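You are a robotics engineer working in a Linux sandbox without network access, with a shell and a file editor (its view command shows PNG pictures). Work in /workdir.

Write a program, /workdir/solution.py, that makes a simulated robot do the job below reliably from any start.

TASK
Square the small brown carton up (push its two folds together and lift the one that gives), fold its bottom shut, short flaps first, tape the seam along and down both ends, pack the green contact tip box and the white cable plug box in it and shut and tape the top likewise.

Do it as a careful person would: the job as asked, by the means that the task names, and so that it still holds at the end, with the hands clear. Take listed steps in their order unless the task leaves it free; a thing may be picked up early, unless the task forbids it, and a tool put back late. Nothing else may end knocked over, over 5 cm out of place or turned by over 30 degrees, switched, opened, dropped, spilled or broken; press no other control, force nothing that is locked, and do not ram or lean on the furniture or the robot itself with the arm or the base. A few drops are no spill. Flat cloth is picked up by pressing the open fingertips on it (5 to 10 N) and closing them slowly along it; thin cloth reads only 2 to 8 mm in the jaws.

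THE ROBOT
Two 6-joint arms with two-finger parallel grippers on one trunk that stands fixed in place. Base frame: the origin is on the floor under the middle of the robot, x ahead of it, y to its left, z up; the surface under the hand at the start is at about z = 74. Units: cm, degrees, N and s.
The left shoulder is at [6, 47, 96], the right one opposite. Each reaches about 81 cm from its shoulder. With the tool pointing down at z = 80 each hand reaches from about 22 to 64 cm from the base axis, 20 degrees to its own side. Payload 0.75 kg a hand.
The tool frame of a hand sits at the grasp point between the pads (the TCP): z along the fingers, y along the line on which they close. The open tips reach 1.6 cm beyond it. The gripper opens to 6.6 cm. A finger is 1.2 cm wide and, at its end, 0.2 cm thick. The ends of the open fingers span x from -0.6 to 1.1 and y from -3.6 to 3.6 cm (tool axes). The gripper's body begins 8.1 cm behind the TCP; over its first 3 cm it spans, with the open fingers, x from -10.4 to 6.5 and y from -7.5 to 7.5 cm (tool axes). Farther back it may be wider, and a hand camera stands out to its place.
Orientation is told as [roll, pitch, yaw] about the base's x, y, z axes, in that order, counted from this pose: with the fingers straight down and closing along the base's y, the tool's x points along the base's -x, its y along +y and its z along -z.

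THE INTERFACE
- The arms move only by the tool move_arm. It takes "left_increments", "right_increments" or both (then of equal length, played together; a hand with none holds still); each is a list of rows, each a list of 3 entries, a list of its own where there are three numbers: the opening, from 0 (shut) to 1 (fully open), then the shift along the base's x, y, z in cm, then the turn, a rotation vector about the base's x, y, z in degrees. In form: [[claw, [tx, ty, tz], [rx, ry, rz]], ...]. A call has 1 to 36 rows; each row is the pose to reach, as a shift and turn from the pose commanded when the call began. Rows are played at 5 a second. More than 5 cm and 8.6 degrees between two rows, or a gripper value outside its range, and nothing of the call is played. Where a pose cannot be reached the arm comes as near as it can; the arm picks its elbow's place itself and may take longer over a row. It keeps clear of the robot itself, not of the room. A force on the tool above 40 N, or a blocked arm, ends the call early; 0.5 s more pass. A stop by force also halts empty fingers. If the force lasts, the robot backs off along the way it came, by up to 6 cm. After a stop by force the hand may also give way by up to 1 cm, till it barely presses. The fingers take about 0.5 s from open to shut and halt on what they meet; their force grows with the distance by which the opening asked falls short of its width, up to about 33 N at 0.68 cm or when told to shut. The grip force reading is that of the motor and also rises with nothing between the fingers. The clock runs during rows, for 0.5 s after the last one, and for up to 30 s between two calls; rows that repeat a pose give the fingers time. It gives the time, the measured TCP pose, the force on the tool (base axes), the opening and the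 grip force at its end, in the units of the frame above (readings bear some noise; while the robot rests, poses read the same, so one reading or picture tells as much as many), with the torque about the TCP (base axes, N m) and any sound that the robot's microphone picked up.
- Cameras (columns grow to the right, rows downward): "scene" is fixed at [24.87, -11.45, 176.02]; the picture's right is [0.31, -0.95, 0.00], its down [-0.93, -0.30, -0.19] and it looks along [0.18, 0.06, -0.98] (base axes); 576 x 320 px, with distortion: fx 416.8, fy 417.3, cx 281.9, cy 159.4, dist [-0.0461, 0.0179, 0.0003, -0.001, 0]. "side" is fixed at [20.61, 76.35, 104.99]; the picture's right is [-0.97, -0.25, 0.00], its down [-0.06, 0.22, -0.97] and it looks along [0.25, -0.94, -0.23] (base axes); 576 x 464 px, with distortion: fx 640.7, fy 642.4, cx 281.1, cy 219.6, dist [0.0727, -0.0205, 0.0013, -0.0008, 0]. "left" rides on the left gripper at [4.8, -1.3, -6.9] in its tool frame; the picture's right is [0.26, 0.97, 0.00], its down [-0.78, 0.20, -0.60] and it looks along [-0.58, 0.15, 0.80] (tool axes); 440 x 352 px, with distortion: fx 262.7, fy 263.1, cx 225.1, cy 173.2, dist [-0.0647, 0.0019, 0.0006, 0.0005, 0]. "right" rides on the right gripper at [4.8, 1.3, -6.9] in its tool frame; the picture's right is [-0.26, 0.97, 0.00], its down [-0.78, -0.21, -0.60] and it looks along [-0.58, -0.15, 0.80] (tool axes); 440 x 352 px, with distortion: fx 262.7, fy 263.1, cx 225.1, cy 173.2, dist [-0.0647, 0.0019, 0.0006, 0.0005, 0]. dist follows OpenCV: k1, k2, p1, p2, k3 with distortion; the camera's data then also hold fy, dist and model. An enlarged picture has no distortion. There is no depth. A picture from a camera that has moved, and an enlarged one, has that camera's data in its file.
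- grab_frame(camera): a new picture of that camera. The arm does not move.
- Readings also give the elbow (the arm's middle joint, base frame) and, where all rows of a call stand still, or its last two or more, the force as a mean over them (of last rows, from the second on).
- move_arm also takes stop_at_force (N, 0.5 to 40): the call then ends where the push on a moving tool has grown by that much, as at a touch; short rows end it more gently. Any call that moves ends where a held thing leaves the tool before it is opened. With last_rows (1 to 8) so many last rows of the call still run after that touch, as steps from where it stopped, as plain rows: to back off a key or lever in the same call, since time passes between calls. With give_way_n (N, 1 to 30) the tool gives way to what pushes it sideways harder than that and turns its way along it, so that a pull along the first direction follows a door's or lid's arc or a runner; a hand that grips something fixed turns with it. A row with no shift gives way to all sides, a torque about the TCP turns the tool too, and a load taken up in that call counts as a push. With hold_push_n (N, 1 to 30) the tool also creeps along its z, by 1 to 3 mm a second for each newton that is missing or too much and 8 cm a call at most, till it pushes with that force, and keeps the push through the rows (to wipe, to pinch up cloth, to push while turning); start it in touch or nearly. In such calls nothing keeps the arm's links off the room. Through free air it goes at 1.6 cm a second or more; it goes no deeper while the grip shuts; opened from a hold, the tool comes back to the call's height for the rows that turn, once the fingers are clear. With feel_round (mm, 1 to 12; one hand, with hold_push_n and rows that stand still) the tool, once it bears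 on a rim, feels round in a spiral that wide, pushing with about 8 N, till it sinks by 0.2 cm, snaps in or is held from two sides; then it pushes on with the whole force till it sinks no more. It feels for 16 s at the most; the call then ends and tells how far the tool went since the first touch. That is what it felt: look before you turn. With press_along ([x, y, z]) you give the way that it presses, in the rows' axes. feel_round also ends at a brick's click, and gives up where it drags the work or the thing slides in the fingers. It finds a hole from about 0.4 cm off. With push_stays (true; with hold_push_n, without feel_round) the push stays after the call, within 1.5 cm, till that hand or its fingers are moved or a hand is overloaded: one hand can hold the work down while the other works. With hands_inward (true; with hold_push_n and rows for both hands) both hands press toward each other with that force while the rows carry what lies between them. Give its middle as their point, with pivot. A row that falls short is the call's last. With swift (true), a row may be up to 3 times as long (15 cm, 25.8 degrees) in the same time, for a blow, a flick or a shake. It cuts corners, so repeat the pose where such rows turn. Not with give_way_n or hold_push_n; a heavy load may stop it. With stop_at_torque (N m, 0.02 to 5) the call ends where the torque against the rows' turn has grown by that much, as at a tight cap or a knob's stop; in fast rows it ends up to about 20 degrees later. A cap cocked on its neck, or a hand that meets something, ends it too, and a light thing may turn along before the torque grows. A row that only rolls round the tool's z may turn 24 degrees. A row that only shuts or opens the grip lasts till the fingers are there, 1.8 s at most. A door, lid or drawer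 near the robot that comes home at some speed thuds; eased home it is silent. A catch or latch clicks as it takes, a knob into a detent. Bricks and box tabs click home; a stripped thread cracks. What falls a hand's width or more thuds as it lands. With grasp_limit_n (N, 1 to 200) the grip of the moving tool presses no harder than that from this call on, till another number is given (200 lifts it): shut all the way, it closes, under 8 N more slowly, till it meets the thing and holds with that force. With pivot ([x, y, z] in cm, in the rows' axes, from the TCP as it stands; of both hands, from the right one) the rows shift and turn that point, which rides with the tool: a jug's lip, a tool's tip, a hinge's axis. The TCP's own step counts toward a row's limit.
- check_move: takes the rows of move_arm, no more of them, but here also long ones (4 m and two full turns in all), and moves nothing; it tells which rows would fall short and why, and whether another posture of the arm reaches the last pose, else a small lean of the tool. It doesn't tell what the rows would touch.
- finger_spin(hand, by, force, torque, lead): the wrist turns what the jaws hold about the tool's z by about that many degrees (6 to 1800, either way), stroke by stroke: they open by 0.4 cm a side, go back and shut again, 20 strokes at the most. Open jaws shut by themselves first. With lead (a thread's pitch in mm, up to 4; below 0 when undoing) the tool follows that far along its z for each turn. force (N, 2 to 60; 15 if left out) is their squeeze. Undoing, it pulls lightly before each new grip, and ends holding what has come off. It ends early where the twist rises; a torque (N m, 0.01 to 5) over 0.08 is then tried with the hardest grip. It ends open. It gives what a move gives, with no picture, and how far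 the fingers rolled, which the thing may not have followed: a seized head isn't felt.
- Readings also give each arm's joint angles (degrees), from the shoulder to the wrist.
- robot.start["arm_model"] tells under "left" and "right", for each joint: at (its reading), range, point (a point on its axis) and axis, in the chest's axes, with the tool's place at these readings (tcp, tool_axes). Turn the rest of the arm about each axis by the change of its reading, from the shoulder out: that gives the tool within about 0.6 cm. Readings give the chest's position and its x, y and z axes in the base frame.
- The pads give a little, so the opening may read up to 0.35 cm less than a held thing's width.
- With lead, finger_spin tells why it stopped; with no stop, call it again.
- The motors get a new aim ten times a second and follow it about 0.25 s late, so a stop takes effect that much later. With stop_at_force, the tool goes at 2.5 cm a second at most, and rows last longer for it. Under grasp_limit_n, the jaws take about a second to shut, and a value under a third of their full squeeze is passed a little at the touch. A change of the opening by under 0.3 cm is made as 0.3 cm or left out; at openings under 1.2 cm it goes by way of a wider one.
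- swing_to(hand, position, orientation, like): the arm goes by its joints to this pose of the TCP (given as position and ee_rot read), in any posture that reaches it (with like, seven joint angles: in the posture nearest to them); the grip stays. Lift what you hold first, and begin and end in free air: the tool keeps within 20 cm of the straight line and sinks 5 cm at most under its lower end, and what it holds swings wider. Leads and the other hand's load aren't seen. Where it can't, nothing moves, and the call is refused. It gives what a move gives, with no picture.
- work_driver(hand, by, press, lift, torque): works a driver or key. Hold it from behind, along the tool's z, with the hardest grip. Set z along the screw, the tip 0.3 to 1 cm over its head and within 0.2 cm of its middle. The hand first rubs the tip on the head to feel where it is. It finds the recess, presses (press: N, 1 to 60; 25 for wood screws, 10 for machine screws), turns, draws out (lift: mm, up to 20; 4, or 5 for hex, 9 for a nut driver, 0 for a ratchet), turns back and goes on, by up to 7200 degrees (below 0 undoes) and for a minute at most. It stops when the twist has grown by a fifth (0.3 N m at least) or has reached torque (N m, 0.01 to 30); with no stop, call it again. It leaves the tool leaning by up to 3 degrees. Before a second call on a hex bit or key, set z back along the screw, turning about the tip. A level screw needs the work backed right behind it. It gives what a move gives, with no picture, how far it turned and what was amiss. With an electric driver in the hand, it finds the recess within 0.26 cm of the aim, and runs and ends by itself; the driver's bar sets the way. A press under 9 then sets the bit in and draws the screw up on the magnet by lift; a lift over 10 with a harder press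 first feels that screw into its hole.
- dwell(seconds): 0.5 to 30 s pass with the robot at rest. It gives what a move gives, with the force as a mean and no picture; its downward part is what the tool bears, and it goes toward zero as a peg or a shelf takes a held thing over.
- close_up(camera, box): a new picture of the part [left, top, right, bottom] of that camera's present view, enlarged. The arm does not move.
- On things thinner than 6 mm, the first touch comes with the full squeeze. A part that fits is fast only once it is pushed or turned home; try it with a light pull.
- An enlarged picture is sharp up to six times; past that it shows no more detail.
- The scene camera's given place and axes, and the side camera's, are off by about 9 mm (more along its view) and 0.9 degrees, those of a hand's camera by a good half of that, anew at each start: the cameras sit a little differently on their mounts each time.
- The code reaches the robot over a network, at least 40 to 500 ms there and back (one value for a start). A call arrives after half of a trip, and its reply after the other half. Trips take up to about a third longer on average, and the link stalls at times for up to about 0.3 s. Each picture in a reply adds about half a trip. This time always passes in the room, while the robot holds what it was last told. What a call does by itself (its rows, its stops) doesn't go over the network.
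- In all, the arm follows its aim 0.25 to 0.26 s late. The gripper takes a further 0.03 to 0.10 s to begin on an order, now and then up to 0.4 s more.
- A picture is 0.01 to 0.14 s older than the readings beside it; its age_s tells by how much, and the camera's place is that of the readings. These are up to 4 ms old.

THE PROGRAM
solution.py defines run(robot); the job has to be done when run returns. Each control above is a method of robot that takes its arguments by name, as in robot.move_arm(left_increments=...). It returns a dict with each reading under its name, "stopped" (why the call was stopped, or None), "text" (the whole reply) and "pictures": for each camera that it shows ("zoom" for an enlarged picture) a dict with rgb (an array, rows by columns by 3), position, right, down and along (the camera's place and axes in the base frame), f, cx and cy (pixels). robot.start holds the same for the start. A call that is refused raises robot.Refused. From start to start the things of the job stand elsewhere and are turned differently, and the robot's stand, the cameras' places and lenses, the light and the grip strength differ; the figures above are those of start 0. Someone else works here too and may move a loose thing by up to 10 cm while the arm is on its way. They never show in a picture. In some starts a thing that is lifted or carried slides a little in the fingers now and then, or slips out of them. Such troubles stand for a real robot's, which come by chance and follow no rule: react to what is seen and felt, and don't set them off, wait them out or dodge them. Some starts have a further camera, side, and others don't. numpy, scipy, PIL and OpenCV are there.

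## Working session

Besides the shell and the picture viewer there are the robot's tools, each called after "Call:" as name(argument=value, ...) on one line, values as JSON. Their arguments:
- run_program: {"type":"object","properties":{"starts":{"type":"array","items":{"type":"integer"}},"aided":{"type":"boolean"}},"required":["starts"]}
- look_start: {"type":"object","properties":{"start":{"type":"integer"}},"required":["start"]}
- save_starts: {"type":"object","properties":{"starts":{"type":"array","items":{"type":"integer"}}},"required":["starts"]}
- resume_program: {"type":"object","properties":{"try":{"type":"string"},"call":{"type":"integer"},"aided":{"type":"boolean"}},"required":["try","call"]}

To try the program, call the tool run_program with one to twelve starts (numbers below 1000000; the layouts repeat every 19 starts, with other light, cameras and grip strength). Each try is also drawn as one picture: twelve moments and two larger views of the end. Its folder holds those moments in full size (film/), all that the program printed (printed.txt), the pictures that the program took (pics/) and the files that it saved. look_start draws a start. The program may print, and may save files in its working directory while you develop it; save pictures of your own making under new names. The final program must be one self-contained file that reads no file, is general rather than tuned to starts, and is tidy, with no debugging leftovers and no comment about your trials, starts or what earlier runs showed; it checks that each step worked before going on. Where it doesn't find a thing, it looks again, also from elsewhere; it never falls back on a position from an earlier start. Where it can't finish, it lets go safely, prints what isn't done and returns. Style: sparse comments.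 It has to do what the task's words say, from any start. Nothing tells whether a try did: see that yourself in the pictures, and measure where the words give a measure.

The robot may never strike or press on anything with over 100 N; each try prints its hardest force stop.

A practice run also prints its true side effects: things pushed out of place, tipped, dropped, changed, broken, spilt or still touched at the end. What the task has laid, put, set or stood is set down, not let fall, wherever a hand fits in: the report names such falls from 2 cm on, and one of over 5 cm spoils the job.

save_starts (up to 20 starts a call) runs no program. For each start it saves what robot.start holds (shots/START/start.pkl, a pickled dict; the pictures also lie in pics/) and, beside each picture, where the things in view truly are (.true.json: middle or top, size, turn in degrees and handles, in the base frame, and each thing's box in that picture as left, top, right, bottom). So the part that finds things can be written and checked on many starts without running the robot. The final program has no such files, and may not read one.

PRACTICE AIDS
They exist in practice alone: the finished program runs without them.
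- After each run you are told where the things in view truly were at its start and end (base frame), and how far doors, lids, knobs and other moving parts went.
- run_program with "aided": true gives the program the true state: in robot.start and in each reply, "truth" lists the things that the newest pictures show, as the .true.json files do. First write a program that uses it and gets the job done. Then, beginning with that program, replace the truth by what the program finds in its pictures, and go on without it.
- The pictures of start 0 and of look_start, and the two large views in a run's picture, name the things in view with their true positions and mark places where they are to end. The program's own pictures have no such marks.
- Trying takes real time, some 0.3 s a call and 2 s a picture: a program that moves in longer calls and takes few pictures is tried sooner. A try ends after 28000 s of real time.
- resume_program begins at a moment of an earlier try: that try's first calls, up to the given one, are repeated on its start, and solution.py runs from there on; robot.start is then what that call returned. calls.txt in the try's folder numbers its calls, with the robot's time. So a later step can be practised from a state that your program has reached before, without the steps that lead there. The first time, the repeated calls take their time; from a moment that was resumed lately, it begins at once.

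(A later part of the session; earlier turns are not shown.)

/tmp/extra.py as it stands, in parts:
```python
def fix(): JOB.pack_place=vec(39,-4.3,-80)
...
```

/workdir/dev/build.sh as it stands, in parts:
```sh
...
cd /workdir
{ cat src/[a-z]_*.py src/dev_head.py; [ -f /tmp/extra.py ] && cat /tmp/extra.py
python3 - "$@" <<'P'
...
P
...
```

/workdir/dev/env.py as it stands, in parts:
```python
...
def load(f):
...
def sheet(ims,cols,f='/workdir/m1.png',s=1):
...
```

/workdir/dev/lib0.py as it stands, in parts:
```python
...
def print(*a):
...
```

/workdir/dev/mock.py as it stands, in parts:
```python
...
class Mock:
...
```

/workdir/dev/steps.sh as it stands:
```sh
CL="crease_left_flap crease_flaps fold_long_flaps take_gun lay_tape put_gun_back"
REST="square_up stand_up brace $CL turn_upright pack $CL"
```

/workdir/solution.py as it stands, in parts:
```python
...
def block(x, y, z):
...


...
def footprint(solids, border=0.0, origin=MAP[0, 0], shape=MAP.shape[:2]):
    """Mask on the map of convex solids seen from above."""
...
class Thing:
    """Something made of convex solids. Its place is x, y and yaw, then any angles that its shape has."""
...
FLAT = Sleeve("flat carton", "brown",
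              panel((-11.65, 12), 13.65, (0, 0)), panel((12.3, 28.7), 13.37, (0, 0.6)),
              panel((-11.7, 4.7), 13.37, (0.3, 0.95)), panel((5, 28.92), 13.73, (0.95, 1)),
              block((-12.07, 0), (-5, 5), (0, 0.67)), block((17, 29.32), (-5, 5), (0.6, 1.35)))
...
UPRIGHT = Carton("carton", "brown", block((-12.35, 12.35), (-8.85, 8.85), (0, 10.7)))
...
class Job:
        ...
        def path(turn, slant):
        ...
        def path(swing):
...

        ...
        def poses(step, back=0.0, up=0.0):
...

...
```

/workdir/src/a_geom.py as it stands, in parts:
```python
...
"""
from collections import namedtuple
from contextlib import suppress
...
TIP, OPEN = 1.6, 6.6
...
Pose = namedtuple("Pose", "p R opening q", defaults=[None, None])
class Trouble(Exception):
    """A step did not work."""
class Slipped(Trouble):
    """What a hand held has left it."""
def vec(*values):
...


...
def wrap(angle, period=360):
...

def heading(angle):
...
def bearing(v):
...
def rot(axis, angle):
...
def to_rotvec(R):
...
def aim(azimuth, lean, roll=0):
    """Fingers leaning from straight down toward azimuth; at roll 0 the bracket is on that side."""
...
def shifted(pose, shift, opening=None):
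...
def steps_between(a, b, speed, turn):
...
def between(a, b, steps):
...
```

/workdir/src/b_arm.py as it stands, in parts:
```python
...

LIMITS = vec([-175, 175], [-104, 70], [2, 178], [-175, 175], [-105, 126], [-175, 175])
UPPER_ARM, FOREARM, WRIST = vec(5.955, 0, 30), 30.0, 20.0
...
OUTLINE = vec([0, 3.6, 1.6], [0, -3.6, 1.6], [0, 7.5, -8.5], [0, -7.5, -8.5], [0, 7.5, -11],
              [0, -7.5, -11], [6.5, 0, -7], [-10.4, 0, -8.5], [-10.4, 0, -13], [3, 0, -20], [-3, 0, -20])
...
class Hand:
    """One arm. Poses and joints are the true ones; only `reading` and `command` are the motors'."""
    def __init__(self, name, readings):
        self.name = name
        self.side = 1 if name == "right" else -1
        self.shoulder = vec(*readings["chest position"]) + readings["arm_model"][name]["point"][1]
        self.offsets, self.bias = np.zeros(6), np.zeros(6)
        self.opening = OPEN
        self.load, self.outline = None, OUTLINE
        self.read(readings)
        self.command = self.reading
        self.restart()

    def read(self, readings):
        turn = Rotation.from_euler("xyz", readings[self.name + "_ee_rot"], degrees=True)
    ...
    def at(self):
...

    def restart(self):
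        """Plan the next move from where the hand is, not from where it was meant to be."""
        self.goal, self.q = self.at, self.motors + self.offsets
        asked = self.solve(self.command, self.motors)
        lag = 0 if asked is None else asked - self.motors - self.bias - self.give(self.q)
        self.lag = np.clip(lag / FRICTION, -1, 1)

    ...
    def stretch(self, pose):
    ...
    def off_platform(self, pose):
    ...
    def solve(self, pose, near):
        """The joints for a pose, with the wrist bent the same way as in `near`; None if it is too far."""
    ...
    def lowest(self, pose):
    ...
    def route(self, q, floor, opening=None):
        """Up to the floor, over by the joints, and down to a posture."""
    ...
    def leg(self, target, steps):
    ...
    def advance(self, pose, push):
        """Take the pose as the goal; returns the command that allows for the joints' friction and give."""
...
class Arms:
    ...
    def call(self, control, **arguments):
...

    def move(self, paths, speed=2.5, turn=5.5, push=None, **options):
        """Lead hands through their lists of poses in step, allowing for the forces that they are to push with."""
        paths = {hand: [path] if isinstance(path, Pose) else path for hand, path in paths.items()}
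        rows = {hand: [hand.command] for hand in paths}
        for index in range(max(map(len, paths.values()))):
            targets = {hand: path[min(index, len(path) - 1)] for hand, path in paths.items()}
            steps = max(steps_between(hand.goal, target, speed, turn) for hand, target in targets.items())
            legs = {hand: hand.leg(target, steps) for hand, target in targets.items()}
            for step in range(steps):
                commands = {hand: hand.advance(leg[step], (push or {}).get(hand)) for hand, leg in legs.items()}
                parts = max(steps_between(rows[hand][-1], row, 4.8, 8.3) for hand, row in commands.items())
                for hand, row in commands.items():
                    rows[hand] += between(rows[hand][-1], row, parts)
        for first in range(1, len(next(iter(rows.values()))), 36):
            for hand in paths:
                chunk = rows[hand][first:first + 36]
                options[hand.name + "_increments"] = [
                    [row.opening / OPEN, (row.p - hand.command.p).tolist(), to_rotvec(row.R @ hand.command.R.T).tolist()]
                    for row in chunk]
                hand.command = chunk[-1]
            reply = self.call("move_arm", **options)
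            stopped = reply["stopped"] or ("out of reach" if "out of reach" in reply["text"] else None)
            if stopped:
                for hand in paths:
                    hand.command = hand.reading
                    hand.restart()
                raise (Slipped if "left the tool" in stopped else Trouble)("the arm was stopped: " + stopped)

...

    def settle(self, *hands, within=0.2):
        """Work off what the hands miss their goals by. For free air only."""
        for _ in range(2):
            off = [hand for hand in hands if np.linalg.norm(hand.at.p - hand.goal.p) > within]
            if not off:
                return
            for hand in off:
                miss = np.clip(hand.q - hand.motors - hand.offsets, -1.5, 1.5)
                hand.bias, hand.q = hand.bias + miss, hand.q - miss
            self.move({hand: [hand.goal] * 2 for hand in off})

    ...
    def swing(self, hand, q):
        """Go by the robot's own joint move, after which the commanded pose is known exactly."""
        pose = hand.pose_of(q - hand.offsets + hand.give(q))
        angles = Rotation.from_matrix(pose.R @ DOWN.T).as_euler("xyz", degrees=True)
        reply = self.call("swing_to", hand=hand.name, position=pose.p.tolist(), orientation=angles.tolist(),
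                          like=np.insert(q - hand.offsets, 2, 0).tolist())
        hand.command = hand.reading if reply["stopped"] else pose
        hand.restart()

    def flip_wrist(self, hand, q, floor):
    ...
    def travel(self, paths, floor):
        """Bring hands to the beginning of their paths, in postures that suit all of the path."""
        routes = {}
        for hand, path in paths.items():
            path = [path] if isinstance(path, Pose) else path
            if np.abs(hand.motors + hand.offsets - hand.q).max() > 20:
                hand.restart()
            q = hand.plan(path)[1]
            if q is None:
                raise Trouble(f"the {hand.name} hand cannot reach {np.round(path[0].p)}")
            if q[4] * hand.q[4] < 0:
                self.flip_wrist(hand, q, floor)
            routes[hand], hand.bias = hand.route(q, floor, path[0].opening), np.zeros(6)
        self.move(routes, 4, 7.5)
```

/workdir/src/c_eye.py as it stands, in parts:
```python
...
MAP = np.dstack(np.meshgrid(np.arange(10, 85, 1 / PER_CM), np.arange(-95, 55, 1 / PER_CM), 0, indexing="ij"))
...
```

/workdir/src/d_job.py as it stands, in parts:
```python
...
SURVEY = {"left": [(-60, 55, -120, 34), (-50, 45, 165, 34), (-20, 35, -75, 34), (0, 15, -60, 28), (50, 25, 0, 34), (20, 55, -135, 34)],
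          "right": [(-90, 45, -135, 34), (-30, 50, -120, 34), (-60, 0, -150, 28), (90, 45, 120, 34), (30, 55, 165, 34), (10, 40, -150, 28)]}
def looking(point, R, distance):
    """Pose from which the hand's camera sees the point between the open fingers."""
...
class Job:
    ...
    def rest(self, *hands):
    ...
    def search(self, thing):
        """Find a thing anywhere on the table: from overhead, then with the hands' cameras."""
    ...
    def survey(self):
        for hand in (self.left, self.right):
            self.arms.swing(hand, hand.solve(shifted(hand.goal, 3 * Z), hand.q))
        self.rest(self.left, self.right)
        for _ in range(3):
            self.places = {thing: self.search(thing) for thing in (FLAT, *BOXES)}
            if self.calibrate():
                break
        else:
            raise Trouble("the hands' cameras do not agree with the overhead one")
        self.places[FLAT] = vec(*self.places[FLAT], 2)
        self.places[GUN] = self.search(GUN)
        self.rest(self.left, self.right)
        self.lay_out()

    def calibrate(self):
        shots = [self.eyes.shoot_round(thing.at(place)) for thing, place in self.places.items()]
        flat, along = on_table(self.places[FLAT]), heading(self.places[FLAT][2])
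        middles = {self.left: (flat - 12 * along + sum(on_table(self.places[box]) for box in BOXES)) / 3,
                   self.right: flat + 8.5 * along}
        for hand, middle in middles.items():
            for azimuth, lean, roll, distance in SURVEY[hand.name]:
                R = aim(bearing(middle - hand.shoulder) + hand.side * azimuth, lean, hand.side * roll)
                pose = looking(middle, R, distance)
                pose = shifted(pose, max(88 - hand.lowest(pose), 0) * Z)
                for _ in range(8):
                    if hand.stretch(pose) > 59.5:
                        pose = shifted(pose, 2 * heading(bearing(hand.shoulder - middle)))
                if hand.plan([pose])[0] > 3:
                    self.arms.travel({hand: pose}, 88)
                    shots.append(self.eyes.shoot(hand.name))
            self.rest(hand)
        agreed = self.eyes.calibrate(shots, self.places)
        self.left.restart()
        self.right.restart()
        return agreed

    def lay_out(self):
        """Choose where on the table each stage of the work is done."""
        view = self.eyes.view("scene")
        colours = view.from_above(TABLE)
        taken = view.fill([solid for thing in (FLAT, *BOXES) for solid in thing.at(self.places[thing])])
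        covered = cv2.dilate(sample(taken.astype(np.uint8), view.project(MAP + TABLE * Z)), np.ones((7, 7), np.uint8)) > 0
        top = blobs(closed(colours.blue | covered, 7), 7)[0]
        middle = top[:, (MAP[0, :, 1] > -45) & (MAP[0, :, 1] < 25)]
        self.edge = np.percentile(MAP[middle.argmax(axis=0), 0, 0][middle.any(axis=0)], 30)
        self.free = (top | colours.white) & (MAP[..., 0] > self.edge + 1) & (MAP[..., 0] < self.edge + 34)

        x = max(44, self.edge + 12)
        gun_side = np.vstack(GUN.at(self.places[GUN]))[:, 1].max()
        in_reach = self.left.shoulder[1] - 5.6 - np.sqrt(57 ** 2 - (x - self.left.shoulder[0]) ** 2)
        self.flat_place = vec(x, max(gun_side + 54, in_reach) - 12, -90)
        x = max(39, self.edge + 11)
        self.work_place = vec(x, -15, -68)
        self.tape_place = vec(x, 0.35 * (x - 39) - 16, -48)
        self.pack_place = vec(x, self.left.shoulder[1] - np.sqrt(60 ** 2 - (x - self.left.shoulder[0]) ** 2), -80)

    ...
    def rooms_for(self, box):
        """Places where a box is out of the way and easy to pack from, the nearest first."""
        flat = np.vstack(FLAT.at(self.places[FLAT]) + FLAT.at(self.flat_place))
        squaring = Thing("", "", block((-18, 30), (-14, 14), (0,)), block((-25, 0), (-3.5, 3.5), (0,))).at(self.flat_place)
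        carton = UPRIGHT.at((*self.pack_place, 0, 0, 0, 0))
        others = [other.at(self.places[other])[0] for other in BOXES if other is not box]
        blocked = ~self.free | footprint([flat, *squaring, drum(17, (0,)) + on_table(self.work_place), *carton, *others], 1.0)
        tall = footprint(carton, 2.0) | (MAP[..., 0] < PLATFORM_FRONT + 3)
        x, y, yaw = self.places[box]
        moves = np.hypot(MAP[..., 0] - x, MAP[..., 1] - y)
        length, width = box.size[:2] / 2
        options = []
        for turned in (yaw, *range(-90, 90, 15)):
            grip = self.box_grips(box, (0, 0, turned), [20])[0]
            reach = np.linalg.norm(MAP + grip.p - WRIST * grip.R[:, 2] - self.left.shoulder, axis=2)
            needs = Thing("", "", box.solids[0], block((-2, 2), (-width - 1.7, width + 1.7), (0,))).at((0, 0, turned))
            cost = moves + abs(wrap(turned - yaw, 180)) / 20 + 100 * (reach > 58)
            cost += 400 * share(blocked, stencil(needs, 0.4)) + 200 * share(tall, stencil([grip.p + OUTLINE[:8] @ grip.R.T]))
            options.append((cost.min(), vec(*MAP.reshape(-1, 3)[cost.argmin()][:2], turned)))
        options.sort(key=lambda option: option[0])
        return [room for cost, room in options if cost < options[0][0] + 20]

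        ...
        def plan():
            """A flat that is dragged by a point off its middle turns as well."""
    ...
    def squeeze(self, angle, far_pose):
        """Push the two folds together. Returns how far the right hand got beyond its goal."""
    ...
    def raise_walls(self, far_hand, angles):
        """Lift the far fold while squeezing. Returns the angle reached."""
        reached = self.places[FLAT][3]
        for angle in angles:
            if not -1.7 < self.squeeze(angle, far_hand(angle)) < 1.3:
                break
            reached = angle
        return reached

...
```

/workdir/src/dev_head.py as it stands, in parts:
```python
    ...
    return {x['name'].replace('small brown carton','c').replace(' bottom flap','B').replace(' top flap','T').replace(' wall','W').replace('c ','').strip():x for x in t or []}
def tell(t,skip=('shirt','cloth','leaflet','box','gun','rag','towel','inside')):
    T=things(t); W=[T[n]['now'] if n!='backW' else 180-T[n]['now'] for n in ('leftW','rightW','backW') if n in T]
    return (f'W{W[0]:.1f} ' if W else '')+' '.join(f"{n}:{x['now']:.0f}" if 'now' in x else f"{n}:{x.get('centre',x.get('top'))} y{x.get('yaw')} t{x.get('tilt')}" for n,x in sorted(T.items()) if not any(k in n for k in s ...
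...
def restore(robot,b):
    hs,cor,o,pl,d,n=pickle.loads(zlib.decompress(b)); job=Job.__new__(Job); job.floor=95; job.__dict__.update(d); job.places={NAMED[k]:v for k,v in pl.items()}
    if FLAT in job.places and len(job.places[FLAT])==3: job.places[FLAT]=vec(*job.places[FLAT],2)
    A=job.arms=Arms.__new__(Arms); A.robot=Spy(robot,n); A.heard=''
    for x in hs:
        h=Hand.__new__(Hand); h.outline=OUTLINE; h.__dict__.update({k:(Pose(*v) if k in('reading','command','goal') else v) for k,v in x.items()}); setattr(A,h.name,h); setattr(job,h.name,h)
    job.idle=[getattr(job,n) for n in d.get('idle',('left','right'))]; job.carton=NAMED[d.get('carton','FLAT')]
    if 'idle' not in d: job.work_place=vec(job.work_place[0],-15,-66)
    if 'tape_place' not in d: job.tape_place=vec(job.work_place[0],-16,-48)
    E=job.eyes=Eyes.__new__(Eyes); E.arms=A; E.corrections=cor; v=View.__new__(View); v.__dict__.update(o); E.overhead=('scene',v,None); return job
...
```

```bash
cd /workdir; head -n -22 runs/089_start1/log.txt | cut -c1-200
```

```text
  see 5 flat  2 [ 50.3  -9.4 -72.7] [ 2.  -0.6 -0.7]
  see 7 white 2 [ 60.4  13.3 -87.1] [ 2.  -0.8 -0.1]
  see 9 green 2 [48.7 13.  57.2] [ 2.  -0.8  0.2]
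  cal True 15 [-0.94 -0.23  0.2   2.27 -0.49  0.67] [ 0.24  0.12  0.03 -1.12 -1.25 -2.4 ]
  see 42 tape  2 [ 60.2 -54.2 -17.6] 
MARK survey 44
  lay 36.33 [ 48.33  -6.86 -90.  ] [ 47.33 -15.   -68.  ] [ 47.33   3.49 -80.  ]
  see 46 white 1 [ 58.6  14.1 -86.2] [0.2 0.  0.8]
   52 lifted 5.45 l[-0.1  -0.22 -0.17] r[-0.03 -0.14  0.46] 
  see 57 white 1 [ 60.6  19.9 -85.2] [0.2 0.  0.8]
  see 59 green 1 [47.  13.7 57.6] [ 0.3 -0.1  0.6]
   65 lifted 4.97 l[ 0.37 -0.01  0.63] r[-0.05 -0.13  0.5 ] 
  see 70 green 1 [  43.2   23.3 -119.9] [ 0.2 -0.1  0.1]
MARK clear_boxes 71
  see 74 flat  2 [ 48.8  -8.9 -72.3   1.6] [ 0.5 -0.1 -0.3]
   77 drag l[-0.23 -0.14  0.03] r[-0.37 -0.45 -0.32] 
  see 80 flat  2 [ 46.7  -7.3 -85.3   1.2] [ 0.5 -0.1  0.7]
  see 84 flat  3 [ 46.7  -7.3 -85.5   1.9] [ 0.5 -0.1  0.5]
   92 2  F l[-3. 10.  9.] r[ -3. -10.  -1.] l[-0.09  0.3  -0.03] r[-0.42  0.99 -0.45] W2.0 c:[45.9, -5.8, 74.2] y-85.0 t0
   94 2  F l[-3. 12. 11.] r[ -4. -13.   2.] l[ 0.05  0.44 -0.03] r[-0.03  0.08 -0.13] W2.0 c:[46.3, -5.7, 74.3] y-86.0 t1
   96 8  F l[-3. 13. 11.] r[  1. -13.  -2.] l[0.21 0.47 0.02] r[ 0.13  0.15 -0.16] W2.0 c:[46.3, -5.6, 74.8] y-85.0 t3
   98 18  F l[-3. 12. 10.] r[  1. -12.  -2.] l[0.21 0.47 0.02] r[ 0.07 -0.21 -0.29] W2.0 c:[46.3, -5.5, 75.6] y-85.0 t7
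   100 32  F l[-3. 12. 11.] r[ -0. -19.   1.] l[0.21 0.47 0.02] r[ 0.35 -1.17 -0.04] W2.0 c:[46.3, -5.3, 76.7] y-85.0 t12
   102 55  F l[2. 7. 8.] r[-6. -9.  4.] l[0.22 0.62 0.09] r[ 0.01  0.28 -0.08] W55.9 c:[46.3, -5.6, 74.3] y-86.0 t1
   104 74  F l[ 0. 10. 14.] r[-4. -9.  8.] l[0.25 0.71 0.08] r[0.01 0.3  0.03] W75.6 blue bus bar:[56.0, 1.5, 46.6] y-90.0 t0 c:[46.3, -5.6, 74.5] y-86.0 t1
   107 free l[-0.23  0.25 -0.61] r[ 0.09 -0.01 -0.44] W17.6 c:[46.3, -5.6, 74.2] y-85.0 t0
  see 109 flat  2 [ 46.7  -5.6 -85.4  17.7] [ 0.4  0.  -0.4]
  see 113 flat  3 [ 46.7  -5.6 -85.3  17.4] [ 0.4 -0.  -0.3]
   120 22  F l[-8. 15. 15.] r[-0. -1. -3.] l[-0.51  0.14  0.  ] r[-0.73  1.31 -0.42] W24.9 c:[46.2, -4.3, 74.2] y-86.0 t0
   122 free l[-0.31  0.21 -0.43] r[-0.05 -0.12 -0.36] W18.9 c:[46.2, -4.4, 74.2] y-86.0 t0
  see 124 flat  2 [ 46.6  -4.4 -85.8  18.7] [ 0.4 -0.   0.2]
  see 128 flat  3 [ 46.6  -4.4 -85.8  18.9] [ 0.4 -0.   0.2]
   135 24  F l[-1.  2.  1.] r[-1. -1. -3.] l[-0.09 -0.84  0.1 ] r[-0.85  1.32 -0.53] W28.9 c:[46.0, -4.2, 74.2] y-86.0 t0
   137 free l[-0.09  0.21  0.05] r[-0.03 -0.21 -0.37] W18.7 c:[46.1, -4.4, 74.2] y-86.0 t0
  see 139 flat  2 [ 46.5  -4.4 -85.5  18.7] [ 0.4 -0.   0.5]
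  see 143 flat  3 [ 46.5  -4.4 -85.6  18.6] [ 0.4 -0.   0.4]
   150 24  F l[-5.  6.  2.] r[-0. -1. -4.] l[-0.16 -1.2   0.09] r[-0.66  1.22 -0.54] W29.3 c:[45.9, -4.5, 74.2] y-86.0 t0
   152 42  F l[ 6. -6. -0.] r[-1. -2. -4.] l[-0.27 -0.81  0.09] r[-0.53  1.01 -0.77] W40.8 blue bus bar:[56.0, 1.5, 46.6] y-90.0 t0 c:[45.8, -4.2, 74.7] y-85.0 t2
   154 60  F l[3. 1. 1.] r[  0. -10.   1.] l[-0.17 -0.24  0.15] r[-0.02 -0.11 -0.57] W49.8 blue bus bar:[56.0, 1.5, 46.6] y-90.0 t0 c:[46.0, -3.6, 75.4] y-85.0 t4
   156 79  F l[ 2.  2. 23.] r[ -5. -10.   6.] l[ 0.66 -0.3   1.56] r[ 0.36 -0.16 -1.03] W77.5 blue bus bar:[56.0, 1.5, 46.6] y-90.0 t0 c:[46.7, -3.7, 75.2] y-86.0 t5
   158 97  F l[ 3. -1. 20.] r[-0. -1. 25.] l[ 0.78 -0.43  1.88] r[ 0.14  0.53 -0.28] W105.0 blue bus bar:[56.0, 1.5, 46.6] y-90.0 t0 c:[46.8, -3.8, 75.4] y-86.0 t6
   161 over F l[ 5. -2. -3.] r[-1.  2. 17.] l[-0.    0.16  0.4 ] r[-0.1   0.61 -0.63] W110.1 c:[46.6, -3.7, 74.2] y-86.0 t0
  >> 162 stopped in row 4 (right hand): the held thing left the tool; the commanded pose is now the measured one
   164 over F l[-1.  0. -1.] r[ 2.  1. -2.] l[-0.    0.19  0.36] r[-0.07 -0.21 -1.61] W128.7 c:[46.6, -5.6, 74.2] y-85.0 t0
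   166 over F l[-0.  0. -0.] r[-5. -4.  2.] l[-0.    0.19  0.36] r[-0.09 -0.12 -0.91] W135.0 c:[46.7, -4.8, 74.2] y-85.0 t0
   168 over F l[ 0.  0. -0.] r[ -7. -10.  18.] l[-0.    0.19  0.36] r[ 0.44 -0.1   0.66] W135.0 c:[47.1, -3.5, 74.2] y-85.0 t0 leftT:2
   173 free l[ 0.01  0.16 -0.56] r[0.36 0.09 1.  ] W85.0 c:[46.9, -3.3, 74.2] y-86.0 t0
  see 175 flat  2 [ 47.2  -3.4 -86.   85.2] [ 0.3 -0.1 -0. ]
MARK square_up 175
  see 180 flat  2 [ 47.2  -3.3 -86.2  85. ] [ 0.3 -0.  -0.2]
   185 pinched 0.25 l[-0.51  0.13 -0.84] r[ 0.07 -0.03 -0.26] W84.9 c:[46.9, -3.3, 74.2] y-86.0 t0
   188 carried 0.25 l[-0.52  0.13 -0.84] r[-0.8   0.44 -0.52] W78.0 backB:-2 c:[53.5, -14.3, 89.4] y111.0 t83
  see 193 carto 1 [ 46.7 -16.1 -66.   15.4   1.4   1.8  -0.5] [ 0.6 -0.2  2. ]
MARK stand_up 193
  see 196 carto 2 [ 46.3 -16.2 -67.6  13.7   0.2   3.8   0.5] [ 0.3 -0.3  0.4]
   200 pinched 0.25 l[-0.59  0.09 -0.78] r[-0.06  0.1  -0.09] W76.7 c:[54.6, -14.6, 87.7] y112.0 t90
   202 twisted l[-0.59  0.09 -0.78] r[-0.06 -0.29  0.06] W86.0 backB:-2 c:[54.5, -13.1, 87.6] y113.0 t90 rightB:52
   206 braced l[-0.59  0.09 -0.78] r[ 0.04 -0.01 -0.25] W82.3 c:[54.3, -13.9, 87.6] y111.0 t90 rightB:25
MARK brace 206
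```

View /workdir/runs/089_start1/film.png

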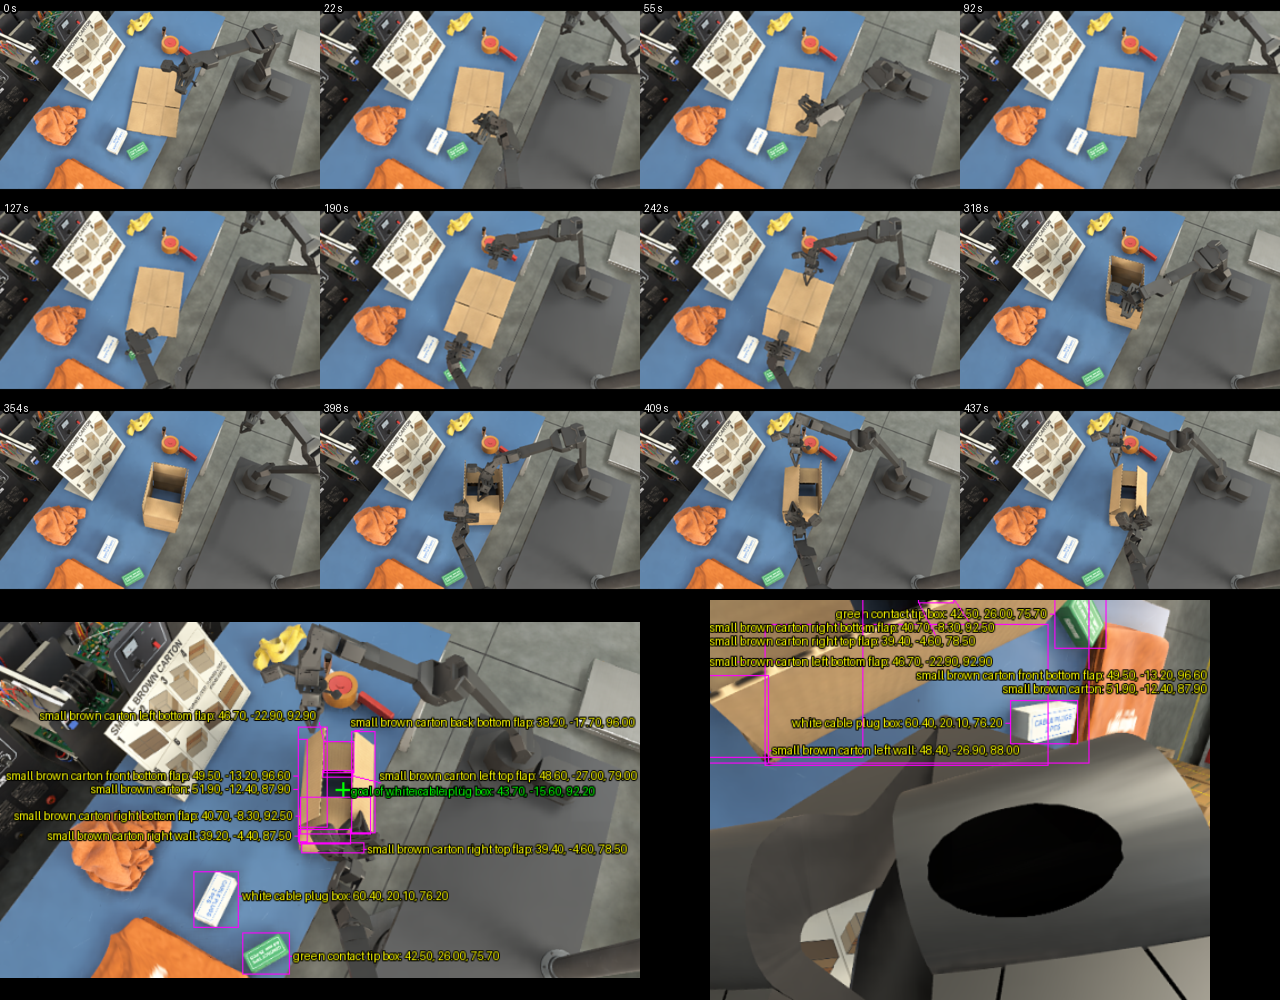

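```bash
cd /workdir; ls runs/089_start4; tail -5 runs/089_start4/calls.txt | cut -c1-300; tail -3 runs/089_start1/calls.txt | cut -c1-300; grep -h "out of reach" runs/*/log.txt | cut -c1-220 | sort | uniq | head -20; grep -h ">>" runs/*/log.txt | sed 's/[0-9.]\+/N/g' | cut -c1-170 | sort | uniq -c | sort -rn | head -30
```

```text
calls.txt
film
film.png
log.txt
pics
printed.txt
solution.py
25 46.0 s grab_frame
26 53.3 s move_arm
27 59.7 s move_arm
28 60.0 s grab_frame
29 64.3 s move_arm
269 434.3 s grab_frame
270 435.7 s move_arm
271 436.6 s move_arm
  >> 151 right hand out of reach, approached as far as the arm can: row 5 (row 5: joint 4 at its end (1 is at the shoulder); short by 0.7 cm and 1.0 degrees)
  >> 151 right hand out of reach, approached as far as the arm can: row 7 (row 7: the arm can't take that pose from this posture; short by 0.8 cm and 1.0 degrees)
  >> 153 right hand out of reach, approached as far as the arm can: row 2 (row 2: the arm can't take that pose from this posture; short by 0.7 cm and 0.0 degrees)
  >> 168 right hand out of reach, approached as far as the arm can: row 14 (row 14: the arm can't take that pose from this posture; short by 0.5 cm and 1.0 degrees)
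  >> 170 left hand out of reach, approached as far as the arm can: row 23 (row 23: the arm can't take that pose from this posture; short by 1.5 cm and 1.0 degrees)
  >> 185 left hand out of reach, approached as far as the arm can: row 14 (row 14: the arm can't take that pose from this posture; short by 3.7 cm and 6.0 degrees)
  >> 200 right hand out of reach, approached as far as the arm can: row 22 (row 22: the arm can't take that pose from this posture; short by 1.1 cm and 4.0 degrees)
  >> 271 right hand out of reach, approached as far as the arm can: row 1 (row 1: the arm is stretched; short by 2.3 cm and 1.0 degrees)
  >> 29 right hand out of reach, approached as far as the arm can: row 17 (row 17: the arm would meet the robot's body; short by 0.5 cm and 2.0 degrees)
  >> 330 left hand out of reach, approached as far as the arm can: row 3 (row 3: the arm would meet the robot's body; short by 1.2 cm and 1.0 degrees)
  >> 47 right hand out of reach, approached as far as the arm can: row 7 (row 7: the arm can't take that pose from this posture; short by 0.8 cm and 1.0 degrees)
  >> 49 right hand out of reach, approached as far as the arm can: row 2 (row 2: the arm can't take that pose from this posture; short by 0.7 cm and 0.0 degrees)
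  >> ["left hand out of reach, approached as far as the arm can: row 8 (row 8: the arm would meet the robot's body; short by 0.7 cm and 2.0 degrees)", 'the left forearm leant on something, up to 7 N']
  >> ['left hand out of reach, approached as far as the arm can: row 1 (row 1: joint 6 at its end (1 is at the shoulder); short by 0.5 cm and 2.0 degrees)']
  >> ['left hand out of reach, approached as far as the arm can: row 1 (row 1: joint 6 at its end (1 is at the shoulder); short by 0.5 cm and 3.0 degrees)']
  >> ['left hand out of reach, approached as far as the arm can: row 11 (row 11: joint 6 at its end (1 is at the shoulder); short by 0.5 cm and 3.0 degrees)']
  >> ['left hand out of reach, approached as far as the arm can: row 3 (row 3: joint 6 at its end (1 is at the shoulder); short by 0.7 cm and 5.0 degrees)']
  >> ['right hand out of reach, approached as far as the arm can: row 1 (row 1: joint 4 at its end (1 is at the shoulder); short by 0.7 cm and 0.0 degrees)']
  >> ['right hand out of reach, approached as far as the arm can: row 1 (row 1: joint 5 at its end (1 is at the shoulder); short by 1.8 cm and 2.0 degrees)']
  >> ['right hand out of reach, approached as far as the arm can: row 1 (row 1: the arm is stretched; short by 0.3 cm and 0.0 degrees)']
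     47   >> N heard: rip
     12   >> ['stops so far: N']
     11   >> ['right hand out of reach, approached as far as the arm can: row N (row N: joint N at its end (N is at the shoulder); short by N cm and N degrees)']
     10   >> N stopped in row N (right hand): the force on the tool passed its limit at N N (the readings are from after the stop); the commanded pose is now the measured one
      9   >> ['heard: rip']
      8   >> N stopped in row N (right hand): the held thing left the tool; the commanded pose is now the measured one
      6   >> N stopped in row N (right hand): the arm was blocked; the commanded pose is now the measured one
      6   >> N right hand out of reach, approached as far as the arm can: row N (row N: the arm can't take that pose from this posture; short by N cm and N degrees)
      5   >> ['left hand out of reach, approached as far as the arm can: row N (row N: joint N at its end (N is at the shoulder); short by N cm and N degrees)']
      5   >> N stopped in row N (left hand): the force on the tool passed its limit at N N (the readings are from after the stop); the commanded pose is now the measured one
      5   >> N heard: snap, rip
      5   >> N heard: snap
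      4   >> ['heard: snap']
      3   >> ['stops so far: N', 'stopped in row N (right hand): the arm was blocked (hand on something outside); the commanded pose is now the measured one']
      3   >> ['heard: rip, rip']
      2   >> ['right hand out of reach, approached as far as the arm can: row N (row N: the arm is stretched; short by N cm and N degrees)']
      2   >> ['heard: snap, rip']
      2   >> N stopped in row N (left hand): the arm was blocked; the commanded pose is now the measured one
      2   >> N left hand out of reach, approached as far as the arm can: row N (row N: the arm can't take that pose from this posture; short by N cm and N degrees)
      2   >> N heard: rip, rip
      1   >> ['heard: rip, rip, rip']
      1   >> ["left hand out of reach, approached as far as the arm can: row N (row N: the arm would meet the robot's body; short by N cm and N degrees)", 'the left forearm leant
      1   >> N stopped in row N (left hand): the held thing left the tool; the commanded pose is now the measured one
      1   >> N stopped (left hand): the arm was blocked; the commanded pose is now the measured one
      1   >> N right hand out of reach, approached as far as the arm can: row N (row N: the arm would meet the robot's body; short by N cm and N degrees)
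      1   >> N right hand out of reach, approached as far as the arm can: row N (row N: the arm is stretched; short by N cm and N degrees)
      1   >> N right hand out of reach, approached as far as the arm can: row N (row N: joint N at its end (N is at the shoulder); short by N cm and N degrees)
      1   >> N left hand out of reach, approached as far as the arm can: row N (row N: the arm would meet the robot's body; short by N cm and N degrees)
```

```bash
cd /workdir; cat > /tmp/t.py <<'E'
exec(open('dev/env.py').read())
import os
st=4
S=pickle.load(open(f'shots/{st}/start.pkl','rb'))
h=Hand('right',S)
flat=vec(41.2,-28.2,74); along=heading(-102.3); middle=flat+8.5*along
h.q=h.plan([Pose(vec(24,-55,110),aim(0,10))])[1]
for azimuth, lean, roll, distance in SURVEY['right']:
    R = aim(bearing(middle - h.shoulder) + h.side * azimuth, lean, h.side * roll)
    pose = looking(middle, R, distance)
    pose = shifted(pose, max(88 - h.lowest(pose), 0) * Z)
    m,q=h.plan([pose]); print(pose.p,m,q)
    if m>3:
        r=h.route(q,88); print('  ',len(r),min(h.off_platform(p) for p in r), [p.p.round() for p in r[::4]]); h.q=q
E
python3 /tmp/t.py
```

```text
[ 29.39 -27.05  95.5 ] 25 [ 60.19  12.34 106.33 -31.41  94.69   4.71]
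   28 9.267059864222716 [array([ 25., -55., 109.]), array([ 27., -52., 107.]), array([ 30., -49., 105.]), array([ 31., -45., 103.]), array([ 32., -40., 101.]), array([ 32., -34.,  98.]), array([ 30., -28.,  96.])]
[ 22.86 -41.24  92.87] 12.410485300350672 [ 78.07 -42.24 165.59 -54.75  69.72  -2.93]
   19 6.148366621048339 [array([ 29., -28.,  96.]), array([ 27., -31.,  97.]), array([ 25., -35.,  97.]), array([ 24., -38.,  96.]), array([ 23., -41.,  93.])]
[ 41.48 -43.14  92.3 ] 25 [   6.21    5.27  110.47    0.     64.26 -101.24]
   23 6.436782262988373 [array([ 23., -41.,  93.]), array([ 24., -41.,  93.]), array([ 26., -40.,  94.]), array([ 30., -39.,  93.]), array([ 35., -40.,  93.]), array([ 41., -43.,  92.])]
[ 35.58 -51.76  94.11] 25 [-28.32  13.47 107.72  29.62  93.86 -23.27]
   16 15.204513488025242 [array([ 41., -44.,  92.]), array([ 39., -47.,  92.]), array([ 37., -49.,  92.]), array([ 36., -51.,  94.])]
[ 28.01 -45.28  95.09] 22.108567236159388 [-43.36 -26.88 155.89  61.05  69.39  41.1 ]
   16 8.441220344486368 [array([ 35., -51.,  95.]), array([ 33., -49.,  96.]), array([ 30., -47.,  96.]), array([ 28., -46.,  95.])]
[ 34.65 -42.89  91.89] 25 [ -5.97 -22.63 151.35  53.5   26.13 132.68]
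   18 8.022441219317315 [array([ 28., -45.,  95.]), array([ 30., -45.,  93.]), array([ 31., -45.,  92.]), array([ 33., -44.,  92.]), array([ 35., -43.,  92.])]
```

```bash
cd /workdir; for s in 1 4 11; do ls -l --time-style=full-iso runs/089_start$s | awk '{print $7,$9}' | sort | sed -n '2p;3p;$p' | cut -c1-8,19-; ls runs/089_start$s/pics/*.png | wc -l; grep -c . runs/089_start$s/calls.txt; ls -l --time-style=full-iso runs/089_start$s/pics/*.png | awk '{print $7}' | sort | sed -n '1p;$p'; done; ls runs/089_start1/pics | head -30; du -sh runs; df -h /workdir | tail -1
```

```text
00:00:00 calls.txt
00:00:00 film.png
04:52:16 film
113
271
00:00:00.000000000
00:00:00.000000000
00:00:00 calls.txt
00:00:00 film.png
04:46:16 film
20
29
00:00:00.000000000
00:00:00.000000000
00:00:00 calls.txt
00:00:00 film.png
04:48:31 film
59
126
00:00:00.000000000
00:00:00.000000000
000_left.json
000_left.png
000_right.json
000_right.png
000_scene.json
000_scene.png
000_side.json
000_side.png
005_scene.json
005_scene.png
006_zoom.json
006_zoom.png
007_scene.json
007_scene.png
008_zoom.json
008_zoom.png
009_scene.json
009_scene.png
010_zoom.json
010_zoom.png
011_zoom.json
011_zoom.png
012_zoom.json
012_zoom.png
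013_zoom.json
013_zoom.png
016_left.json
016_left.png
018_left.json
018_left.png
1.2G	runs
/dev/vda        252G  2.7G   79G   4% /
```

```bash
cd /workdir; python3 - <<'E'
import re
p='src/b_arm.py'; s=open(p).read()
s=s.replace("[-104, 70], [2, 178]","[-104, 70], [2, 162]")
s=s.replace("""        self.command = self.reading
        self.restart()

    def read(""","""        self.lose_command(self.reading)

    def read(""")
s=s.replace("""    def restart(self):
        \"\"\"Plan""","""    def lose_command(self, guess):
        \"\"\"The robot has set its commanded pose itself, somewhere near the guess.\"\"\"
        self.command, self.in_step = guess, False
        self.restart()

    def restart(self):
        \"\"\"Plan""")
a=s.index("    def move(self, paths"); b=s.index("    def settle(")
s=s[:a]+'''    def rows_for(self, paths, speed, turn, push):
        """Commands for each hand, and for each row the number of the pose that it leads to."""
        rows, numbers = {hand: [hand.command] for hand in paths}, []
        for number in range(max(map(len, paths.values()))):
            targets = {hand: path[min(number, len(path) - 1)] for hand, path in paths.items()}
            steps = max(steps_between(hand.goal, target, speed, turn) for hand, target in targets.items())
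            legs = {hand: hand.leg(target, steps) for hand, target in targets.items()}
            for step in range(steps):
                commands = {hand: hand.advance(leg[step], push.get(hand)) for hand, leg in legs.items()}
                parts = max(steps_between(rows[hand][-1], row, 4.8, 8.3) for hand, row in commands.items())
                for hand, row in commands.items():
                    rows[hand] += between(rows[hand][-1], row, parts)
                numbers += [number] * parts
        return {hand: row[1:] for hand, row in rows.items()}, numbers

    def play(self, rows):
        """One call. If it is cut short harmlessly, returns its last row and whether that row is done with."""
        before = {hand: (hand.reading, hand.width) for hand in (self.left, self.right)}
        reply = self.call("move_arm", **{hand.name + "_increments": [
            [row.opening / OPEN, (row.p - hand.command.p).tolist(), to_rotvec(row.R @ hand.command.R.T).tolist()]
            for row in rows[hand]] for hand in rows})
        short = re.search(r"(\\w+) hand out of reach.*?row (\\d+).*?short by ([\\d.]+)", reply["text"])
        if reply["stopped"]:
            for hand, (reading, _) in before.items():
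                hand.lose_command(hand.reading if hand in rows else reading)
            if "left the tool" not in reply["stopped"]:
                raise Trouble("the arm was stopped: " + reply["stopped"])
            if any(hand.opening == 0 and hand.width < width - 0.12 for hand, (_, width) in before.items()):
                raise Slipped("a thing slipped out of the fingers")
            return int((re.findall(r"row (\\d+)", reply["stopped"]) or [1])[0]) - 1, False
        last = int(short[2]) - 1 if short else -1
        for hand in rows:
            hand.command = rows[hand][last]
            if short:
                hand.lose_command(hand.command if hand.name != short[1] or float(short[3]) < 1 else hand.reading)
        return (last, True) if short else None

    def move(self, paths, speed=2.5, turn=5.5, push=None):
        """Lead hands through their lists of poses in step, allowing for the forces that they are to push with."""
        paths = {hand: [path] if isinstance(path, Pose) else path for hand, path in paths.items()}
        for _ in range(8):
            rows, numbers = self.rows_for(paths, speed, turn, push or {})
            for first in range(0, len(numbers), 36):
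                cut = self.play({hand: rows[hand][first:first + 36] for hand in paths})
                if cut:
                    break
            else:
                return
            done = numbers[first + cut[0]] + cut[1]
            if done > numbers[-1]:
                return
            paths = {hand: path[min(done, len(path) - 1):] for hand, path in paths.items()}
        raise Trouble("the arm cannot follow its path")

    def press(self, poses, push=None, speed=1.2):
        self.move({hand: [pose] * 2 for hand, pose in poses.items()}, speed, push=push)

'''+s[b:]
s=s.replace("""        hand.command = hand.reading if reply["stopped"] else pose
        hand.restart()
""","""        if reply["stopped"]:
            hand.lose_command(hand.reading)
        else:
            hand.command, hand.in_step = pose, True
            hand.restart()
""")
s=s.replace("""        self.move(routes, 4, 7.5)

""","""        self.move(routes, 4, 7.5)
        for hand, route in routes.items():
            if not hand.in_step:
                with suppress(self.robot.Refused):
                    self.swing(hand, route[-1].q)

""")
open(p,'w').write(s)
p='src/a_geom.py'; s=open(p).read()
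s=s.replace('from collections import namedtuple','import re\nfrom collections import namedtuple')
open(p,'w').write(s)
p='src/d_job.py'; s=open(p).read()
s=s.replace("""        for hand in (self.left, self.right):
            self.arms.swing(hand, hand.solve(shifted(hand.goal, 3 * Z), hand.q))
        self.rest(self.left, self.right)
        for _ in range(3):""","""        self.rest(self.left, self.right)
        for _ in range(3):""")
s=s.replace("""                    if hand.stretch(pose) > 59.5:
                        pose = shifted(pose, 2 * heading(bearing(hand.shoulder - middle)))
""","""                    excess = hand.stretch(pose) - np.clip(hand.stretch(pose), 22, 59.5)
                    pose = shifted(pose, 2 * np.sign(excess) * heading(bearing(hand.shoulder - middle)))
""")
s=s.replace("block((-25, 0), (-3.5, 3.5), (0,))","block((-29, 0), (-4.5, 4.5), (0,))")
s=s.replace("if not -1.7 < self.squeeze(angle, far_hand(angle)) < 1.3:","if self.squeeze(angle, far_hand(angle)) < -1.7:")
open(p,'w').write(s)
p='src/dev_head.py'; s=open(p).read()
s=s.replace("h.outline=OUTLINE; h.__dict__","h.outline=OUTLINE; h.in_step=True; h.__dict__")
s=s.replace("""def tell(t,skip=('shirt',""","""def tell(t,skip=('bus bar','shirt',""")
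open(p,'w').write(s)
E
grep -n "swing(" src/*.py; cat > /tmp/rooms.py <<'E'
import sys,os
os.environ['X']='1'
exec(open('/workdir/dev/mock.py').read().split("if __name__")[0])
ims=[]
for st in range(19):
    G={'MOCK':True,'__name__':'solution'}; exec(open('/workdir/solution.py').read(),G); m=Mock(st)
    j=G['Job'](m); G['JOB']=j
    T=m.T; j.places={G['FLAT']:vec(*flat(T),2)}
    for b in G['BOXES']: j.places[b]=vec(*T[b.name]['centre'][:2],T[b.name]['yaw'])
    g=T.get('red tape gun') or {'centre':[52,-55,77],'yaw':5}; c=vec(*g['centre'])+rot(Z,g['yaw'])@vec(3.45,1.07,0); j.places[G['GUN']]=vec(c[0],c[1],g['yaw'])
    j.lay_out(); old=dict(j.places)
    for _ in range(3):
        for b in sorted(G['BOXES'],key=lambda b:-j.places[b][1]): j.places[b]=j.rooms_for(b)[0]
    im=np.where(j.free[...,None],vec(90,120,160),60).astype(np.uint8)
    im[footprint(FLAT.at(j.flat_place))]=(200,170,120)
    im[footprint(Thing("","",block((-29,0),(-4.5,4.5),(0,))).at(j.flat_place))]=(150,100,100)
    im[footprint(UPRIGHT.at((*j.pack_place,0,0,0,0)))]=(160,130,80)
    for b,c in zip(G['BOXES'],((255,255,255),(0,220,0))):
        im[footprint(b.at(old[b]))]=vec(*c)/2; im[footprint(b.at(j.places[b]))]=c
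    ims.append(np.ascontiguousarray(im[::-1,::-1][30:,:300])); print(st,[j.places[b].round() for b in G['BOXES']],j.flat_place.round())
sheet(ims,5,s=0.85)
E
. dev/steps.sh; NOMOCK=1 dev/build.sh "survey clear_boxes $REST"; python3 /tmp/rooms.py
```

```text
src/b_arm.py:263:    def swing(self, hand, q):
src/b_arm.py:279:        self.swing(hand, straight * vec(1, 1, 1, 1, -1, 1))
src/b_arm.py:298:                    self.swing(hand, route[-1].q)
0 [array([ 56.,  21., -75.]), array([34., 19., 77.])] [ 44.  -6. -90.]
1 [array([60., 20., 93.]), array([45., 27., 30.])] [ 48.  -6. -90.]
2 [array([ 54.,  18., -90.]), array([ 32.,  15., 149.])] [ 44. -13. -90.]
3 [array([ 40.,  24., -90.]), array([ 60.,  20., -90.])] [ 48.  -6. -90.]
4 [array([31., 55., 75.]), array([ 32.,  18., -30.])] [ 44.  -6. -90.]
5 [array([ 60.,  17., -60.]), array([ 39.,  29., -75.])] [ 44.  -6. -90.]
6 [array([55., 19., 60.]), array([ 34.,  19., -60.])] [ 44.  -6. -90.]
7 [array([ 55.,  27., -90.]), array([33., 25.,  3.])] [ 44.   1. -90.]
8 [array([56., 17., 53.]), array([36., 24.,  0.])] [ 44.  -9. -90.]
9 [array([ 59.,  19., 133.]), array([39., 27., 60.])] [ 45.  -6. -90.]
10 [array([ 55.,  20., -90.]), array([33., 18.,  0.])] [ 44.  -6. -90.]
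11 [array([  45.,   30., -141.]), array([ 33.,  22., 102.])] [ 44.  -6. -90.]
12 [array([ 56.,  18., -30.]), array([ 34.,  18., -45.])] [ 44.  -6. -90.]
13 [array([ 54.,  54., -81.]), array([54., 11., 75.])] [ 44. -13. -90.]
14 [array([ 59.,  17., -90.]), array([40., 22., 60.])] [ 46. -11. -90.]
15 [array([55., 17., 45.]), array([33., 18.,  0.])] [ 44.  -6. -90.]
16 [array([26., 55., 75.]), array([26., 16., 60.])] [ 44.  -6. -90.]
17 [array([57., 17., 75.]), array([  43.,   26., -147.])] [ 44. -10. -90.]
18 [array([  55.,   19., -105.]), array([ 34.,  18., -90.])] [ 44.  -6. -90.]
```

View /workdir/m1.png

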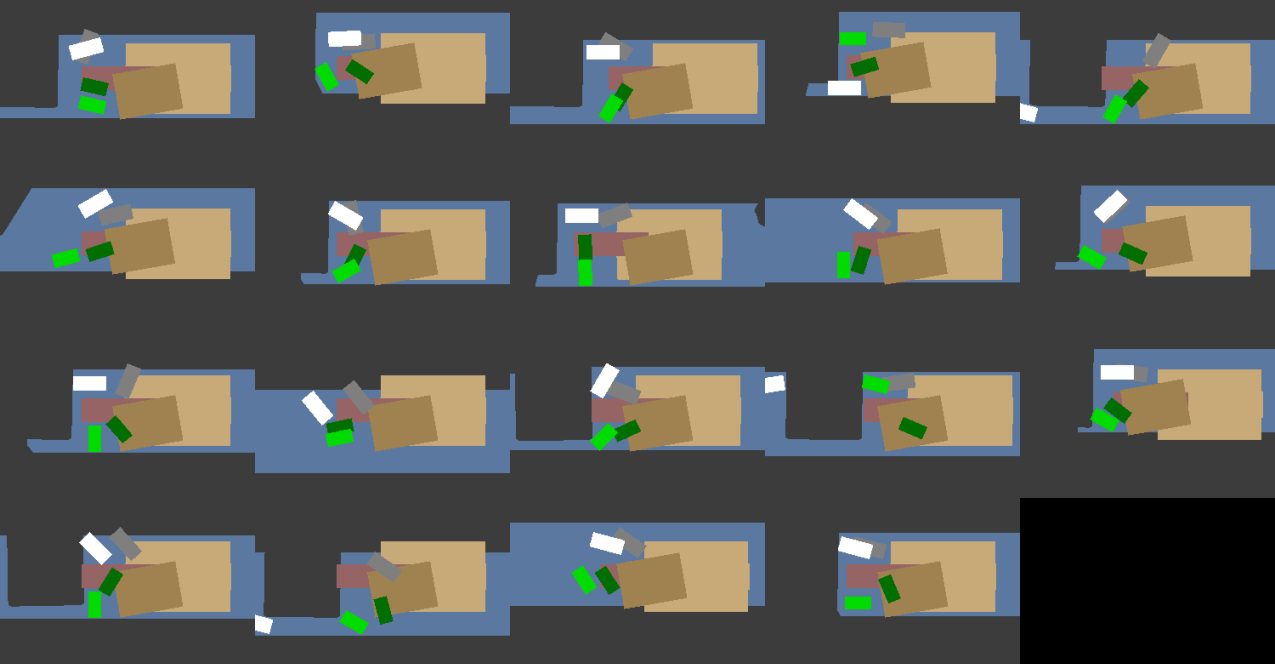

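```bash
cd /workdir; python3 - <<'E'
p='src/d_job.py'; s=open(p).read()
s=s.replace("max(gun_side + 54, in_reach) - 12","max(gun_side + 48, in_reach) - 12")
s=s.replace("& (MAP[..., 0] < self.edge + 34)","& (MAP[..., 0] < self.edge + 34) & (MAP[..., 1] < 42)")
s=s.replace("cost = moves + abs(wrap(turned - yaw, 180)) / 20 + 100 * (reach > 58)","cost = moves + abs(wrap(turned - yaw, 180)) / 20 + 100 * (reach > 58) + 400 * (MAP[..., 1] > 42)")
s=s.replace(" & (MAP[..., 1] < 42)\n","\n")
open(p,'w').write(s)
E
. dev/steps.sh; NOMOCK=1 dev/build.sh "survey clear_boxes $REST"; python3 /tmp/rooms.py > /tmp/o.txt; cut -c1-100 /tmp/o.txt | sed 's/array//g' | paste - - 
```

```text
0 [([ 54.,  21., -15.]), ([37., 21., 77.])] [ 44. -12. -90.]	1 [([60., 19., 93.]), ([45., 26., 30.])] [ 48.  -9. -90.]
2 [([ 54.,  18., -90.]), ([ 32.,  15., 149.])] [ 44. -13. -90.]	3 [([ 40.,  24., -90.]), ([ 60.,  20., -90.])] [ 48.  -9. -90.]
4 [([ 55.,  14., -90.]), ([ 32.,  15., -30.])] [ 44. -12. -90.]	5 [([ 58.,  14., -90.]), ([ 39.,  23., 108.])] [ 44. -12. -90.]
6 [([55., 17., 75.]), ([ 35.,  21., -30.])] [ 44. -12. -90.]	7 [([ 55.,  21., -90.]), ([43., 30.,  3.])] [ 44.  -5. -90.]
8 [([55., 13., 75.]), ([36., 20.,  0.])] [ 44. -13. -90.]	9 [([ 59.,  18., -60.]), ([39., 22., 60.])] [ 45. -12. -90.]
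10 [([ 55.,  14., -90.]), ([33., 16., 60.])] [ 44. -12. -90.]	11 [([47., 25., 75.]), ([ 37.,  23., 102.])] [ 44. -12. -90.]
12 [([55., 14., 75.]), ([ 34.,  17., -60.])] [ 44. -12. -90.]	13 [([ 31.,  16., -75.]), ([54., 11., 75.])] [ 44. -13. -90.]
14 [([ 59.,  17., -90.]), ([40., 22., 60.])] [ 46. -11. -90.]	15 [([ 55.,  14., -90.]), ([ 33.,  17., -60.])] [ 44. -12. -90.]
16 [([ 25.,  38., -90.]), ([ 29.,  15., -15.])] [ 44. -12. -90.]	17 [([ 57.,  13., -90.]), ([  41.,   22., -147.])] [ 44. -13. -90.]
18 [([  55.,   14., -105.]), ([34., 16., 60.])] [ 44. -12. -90.]	
```

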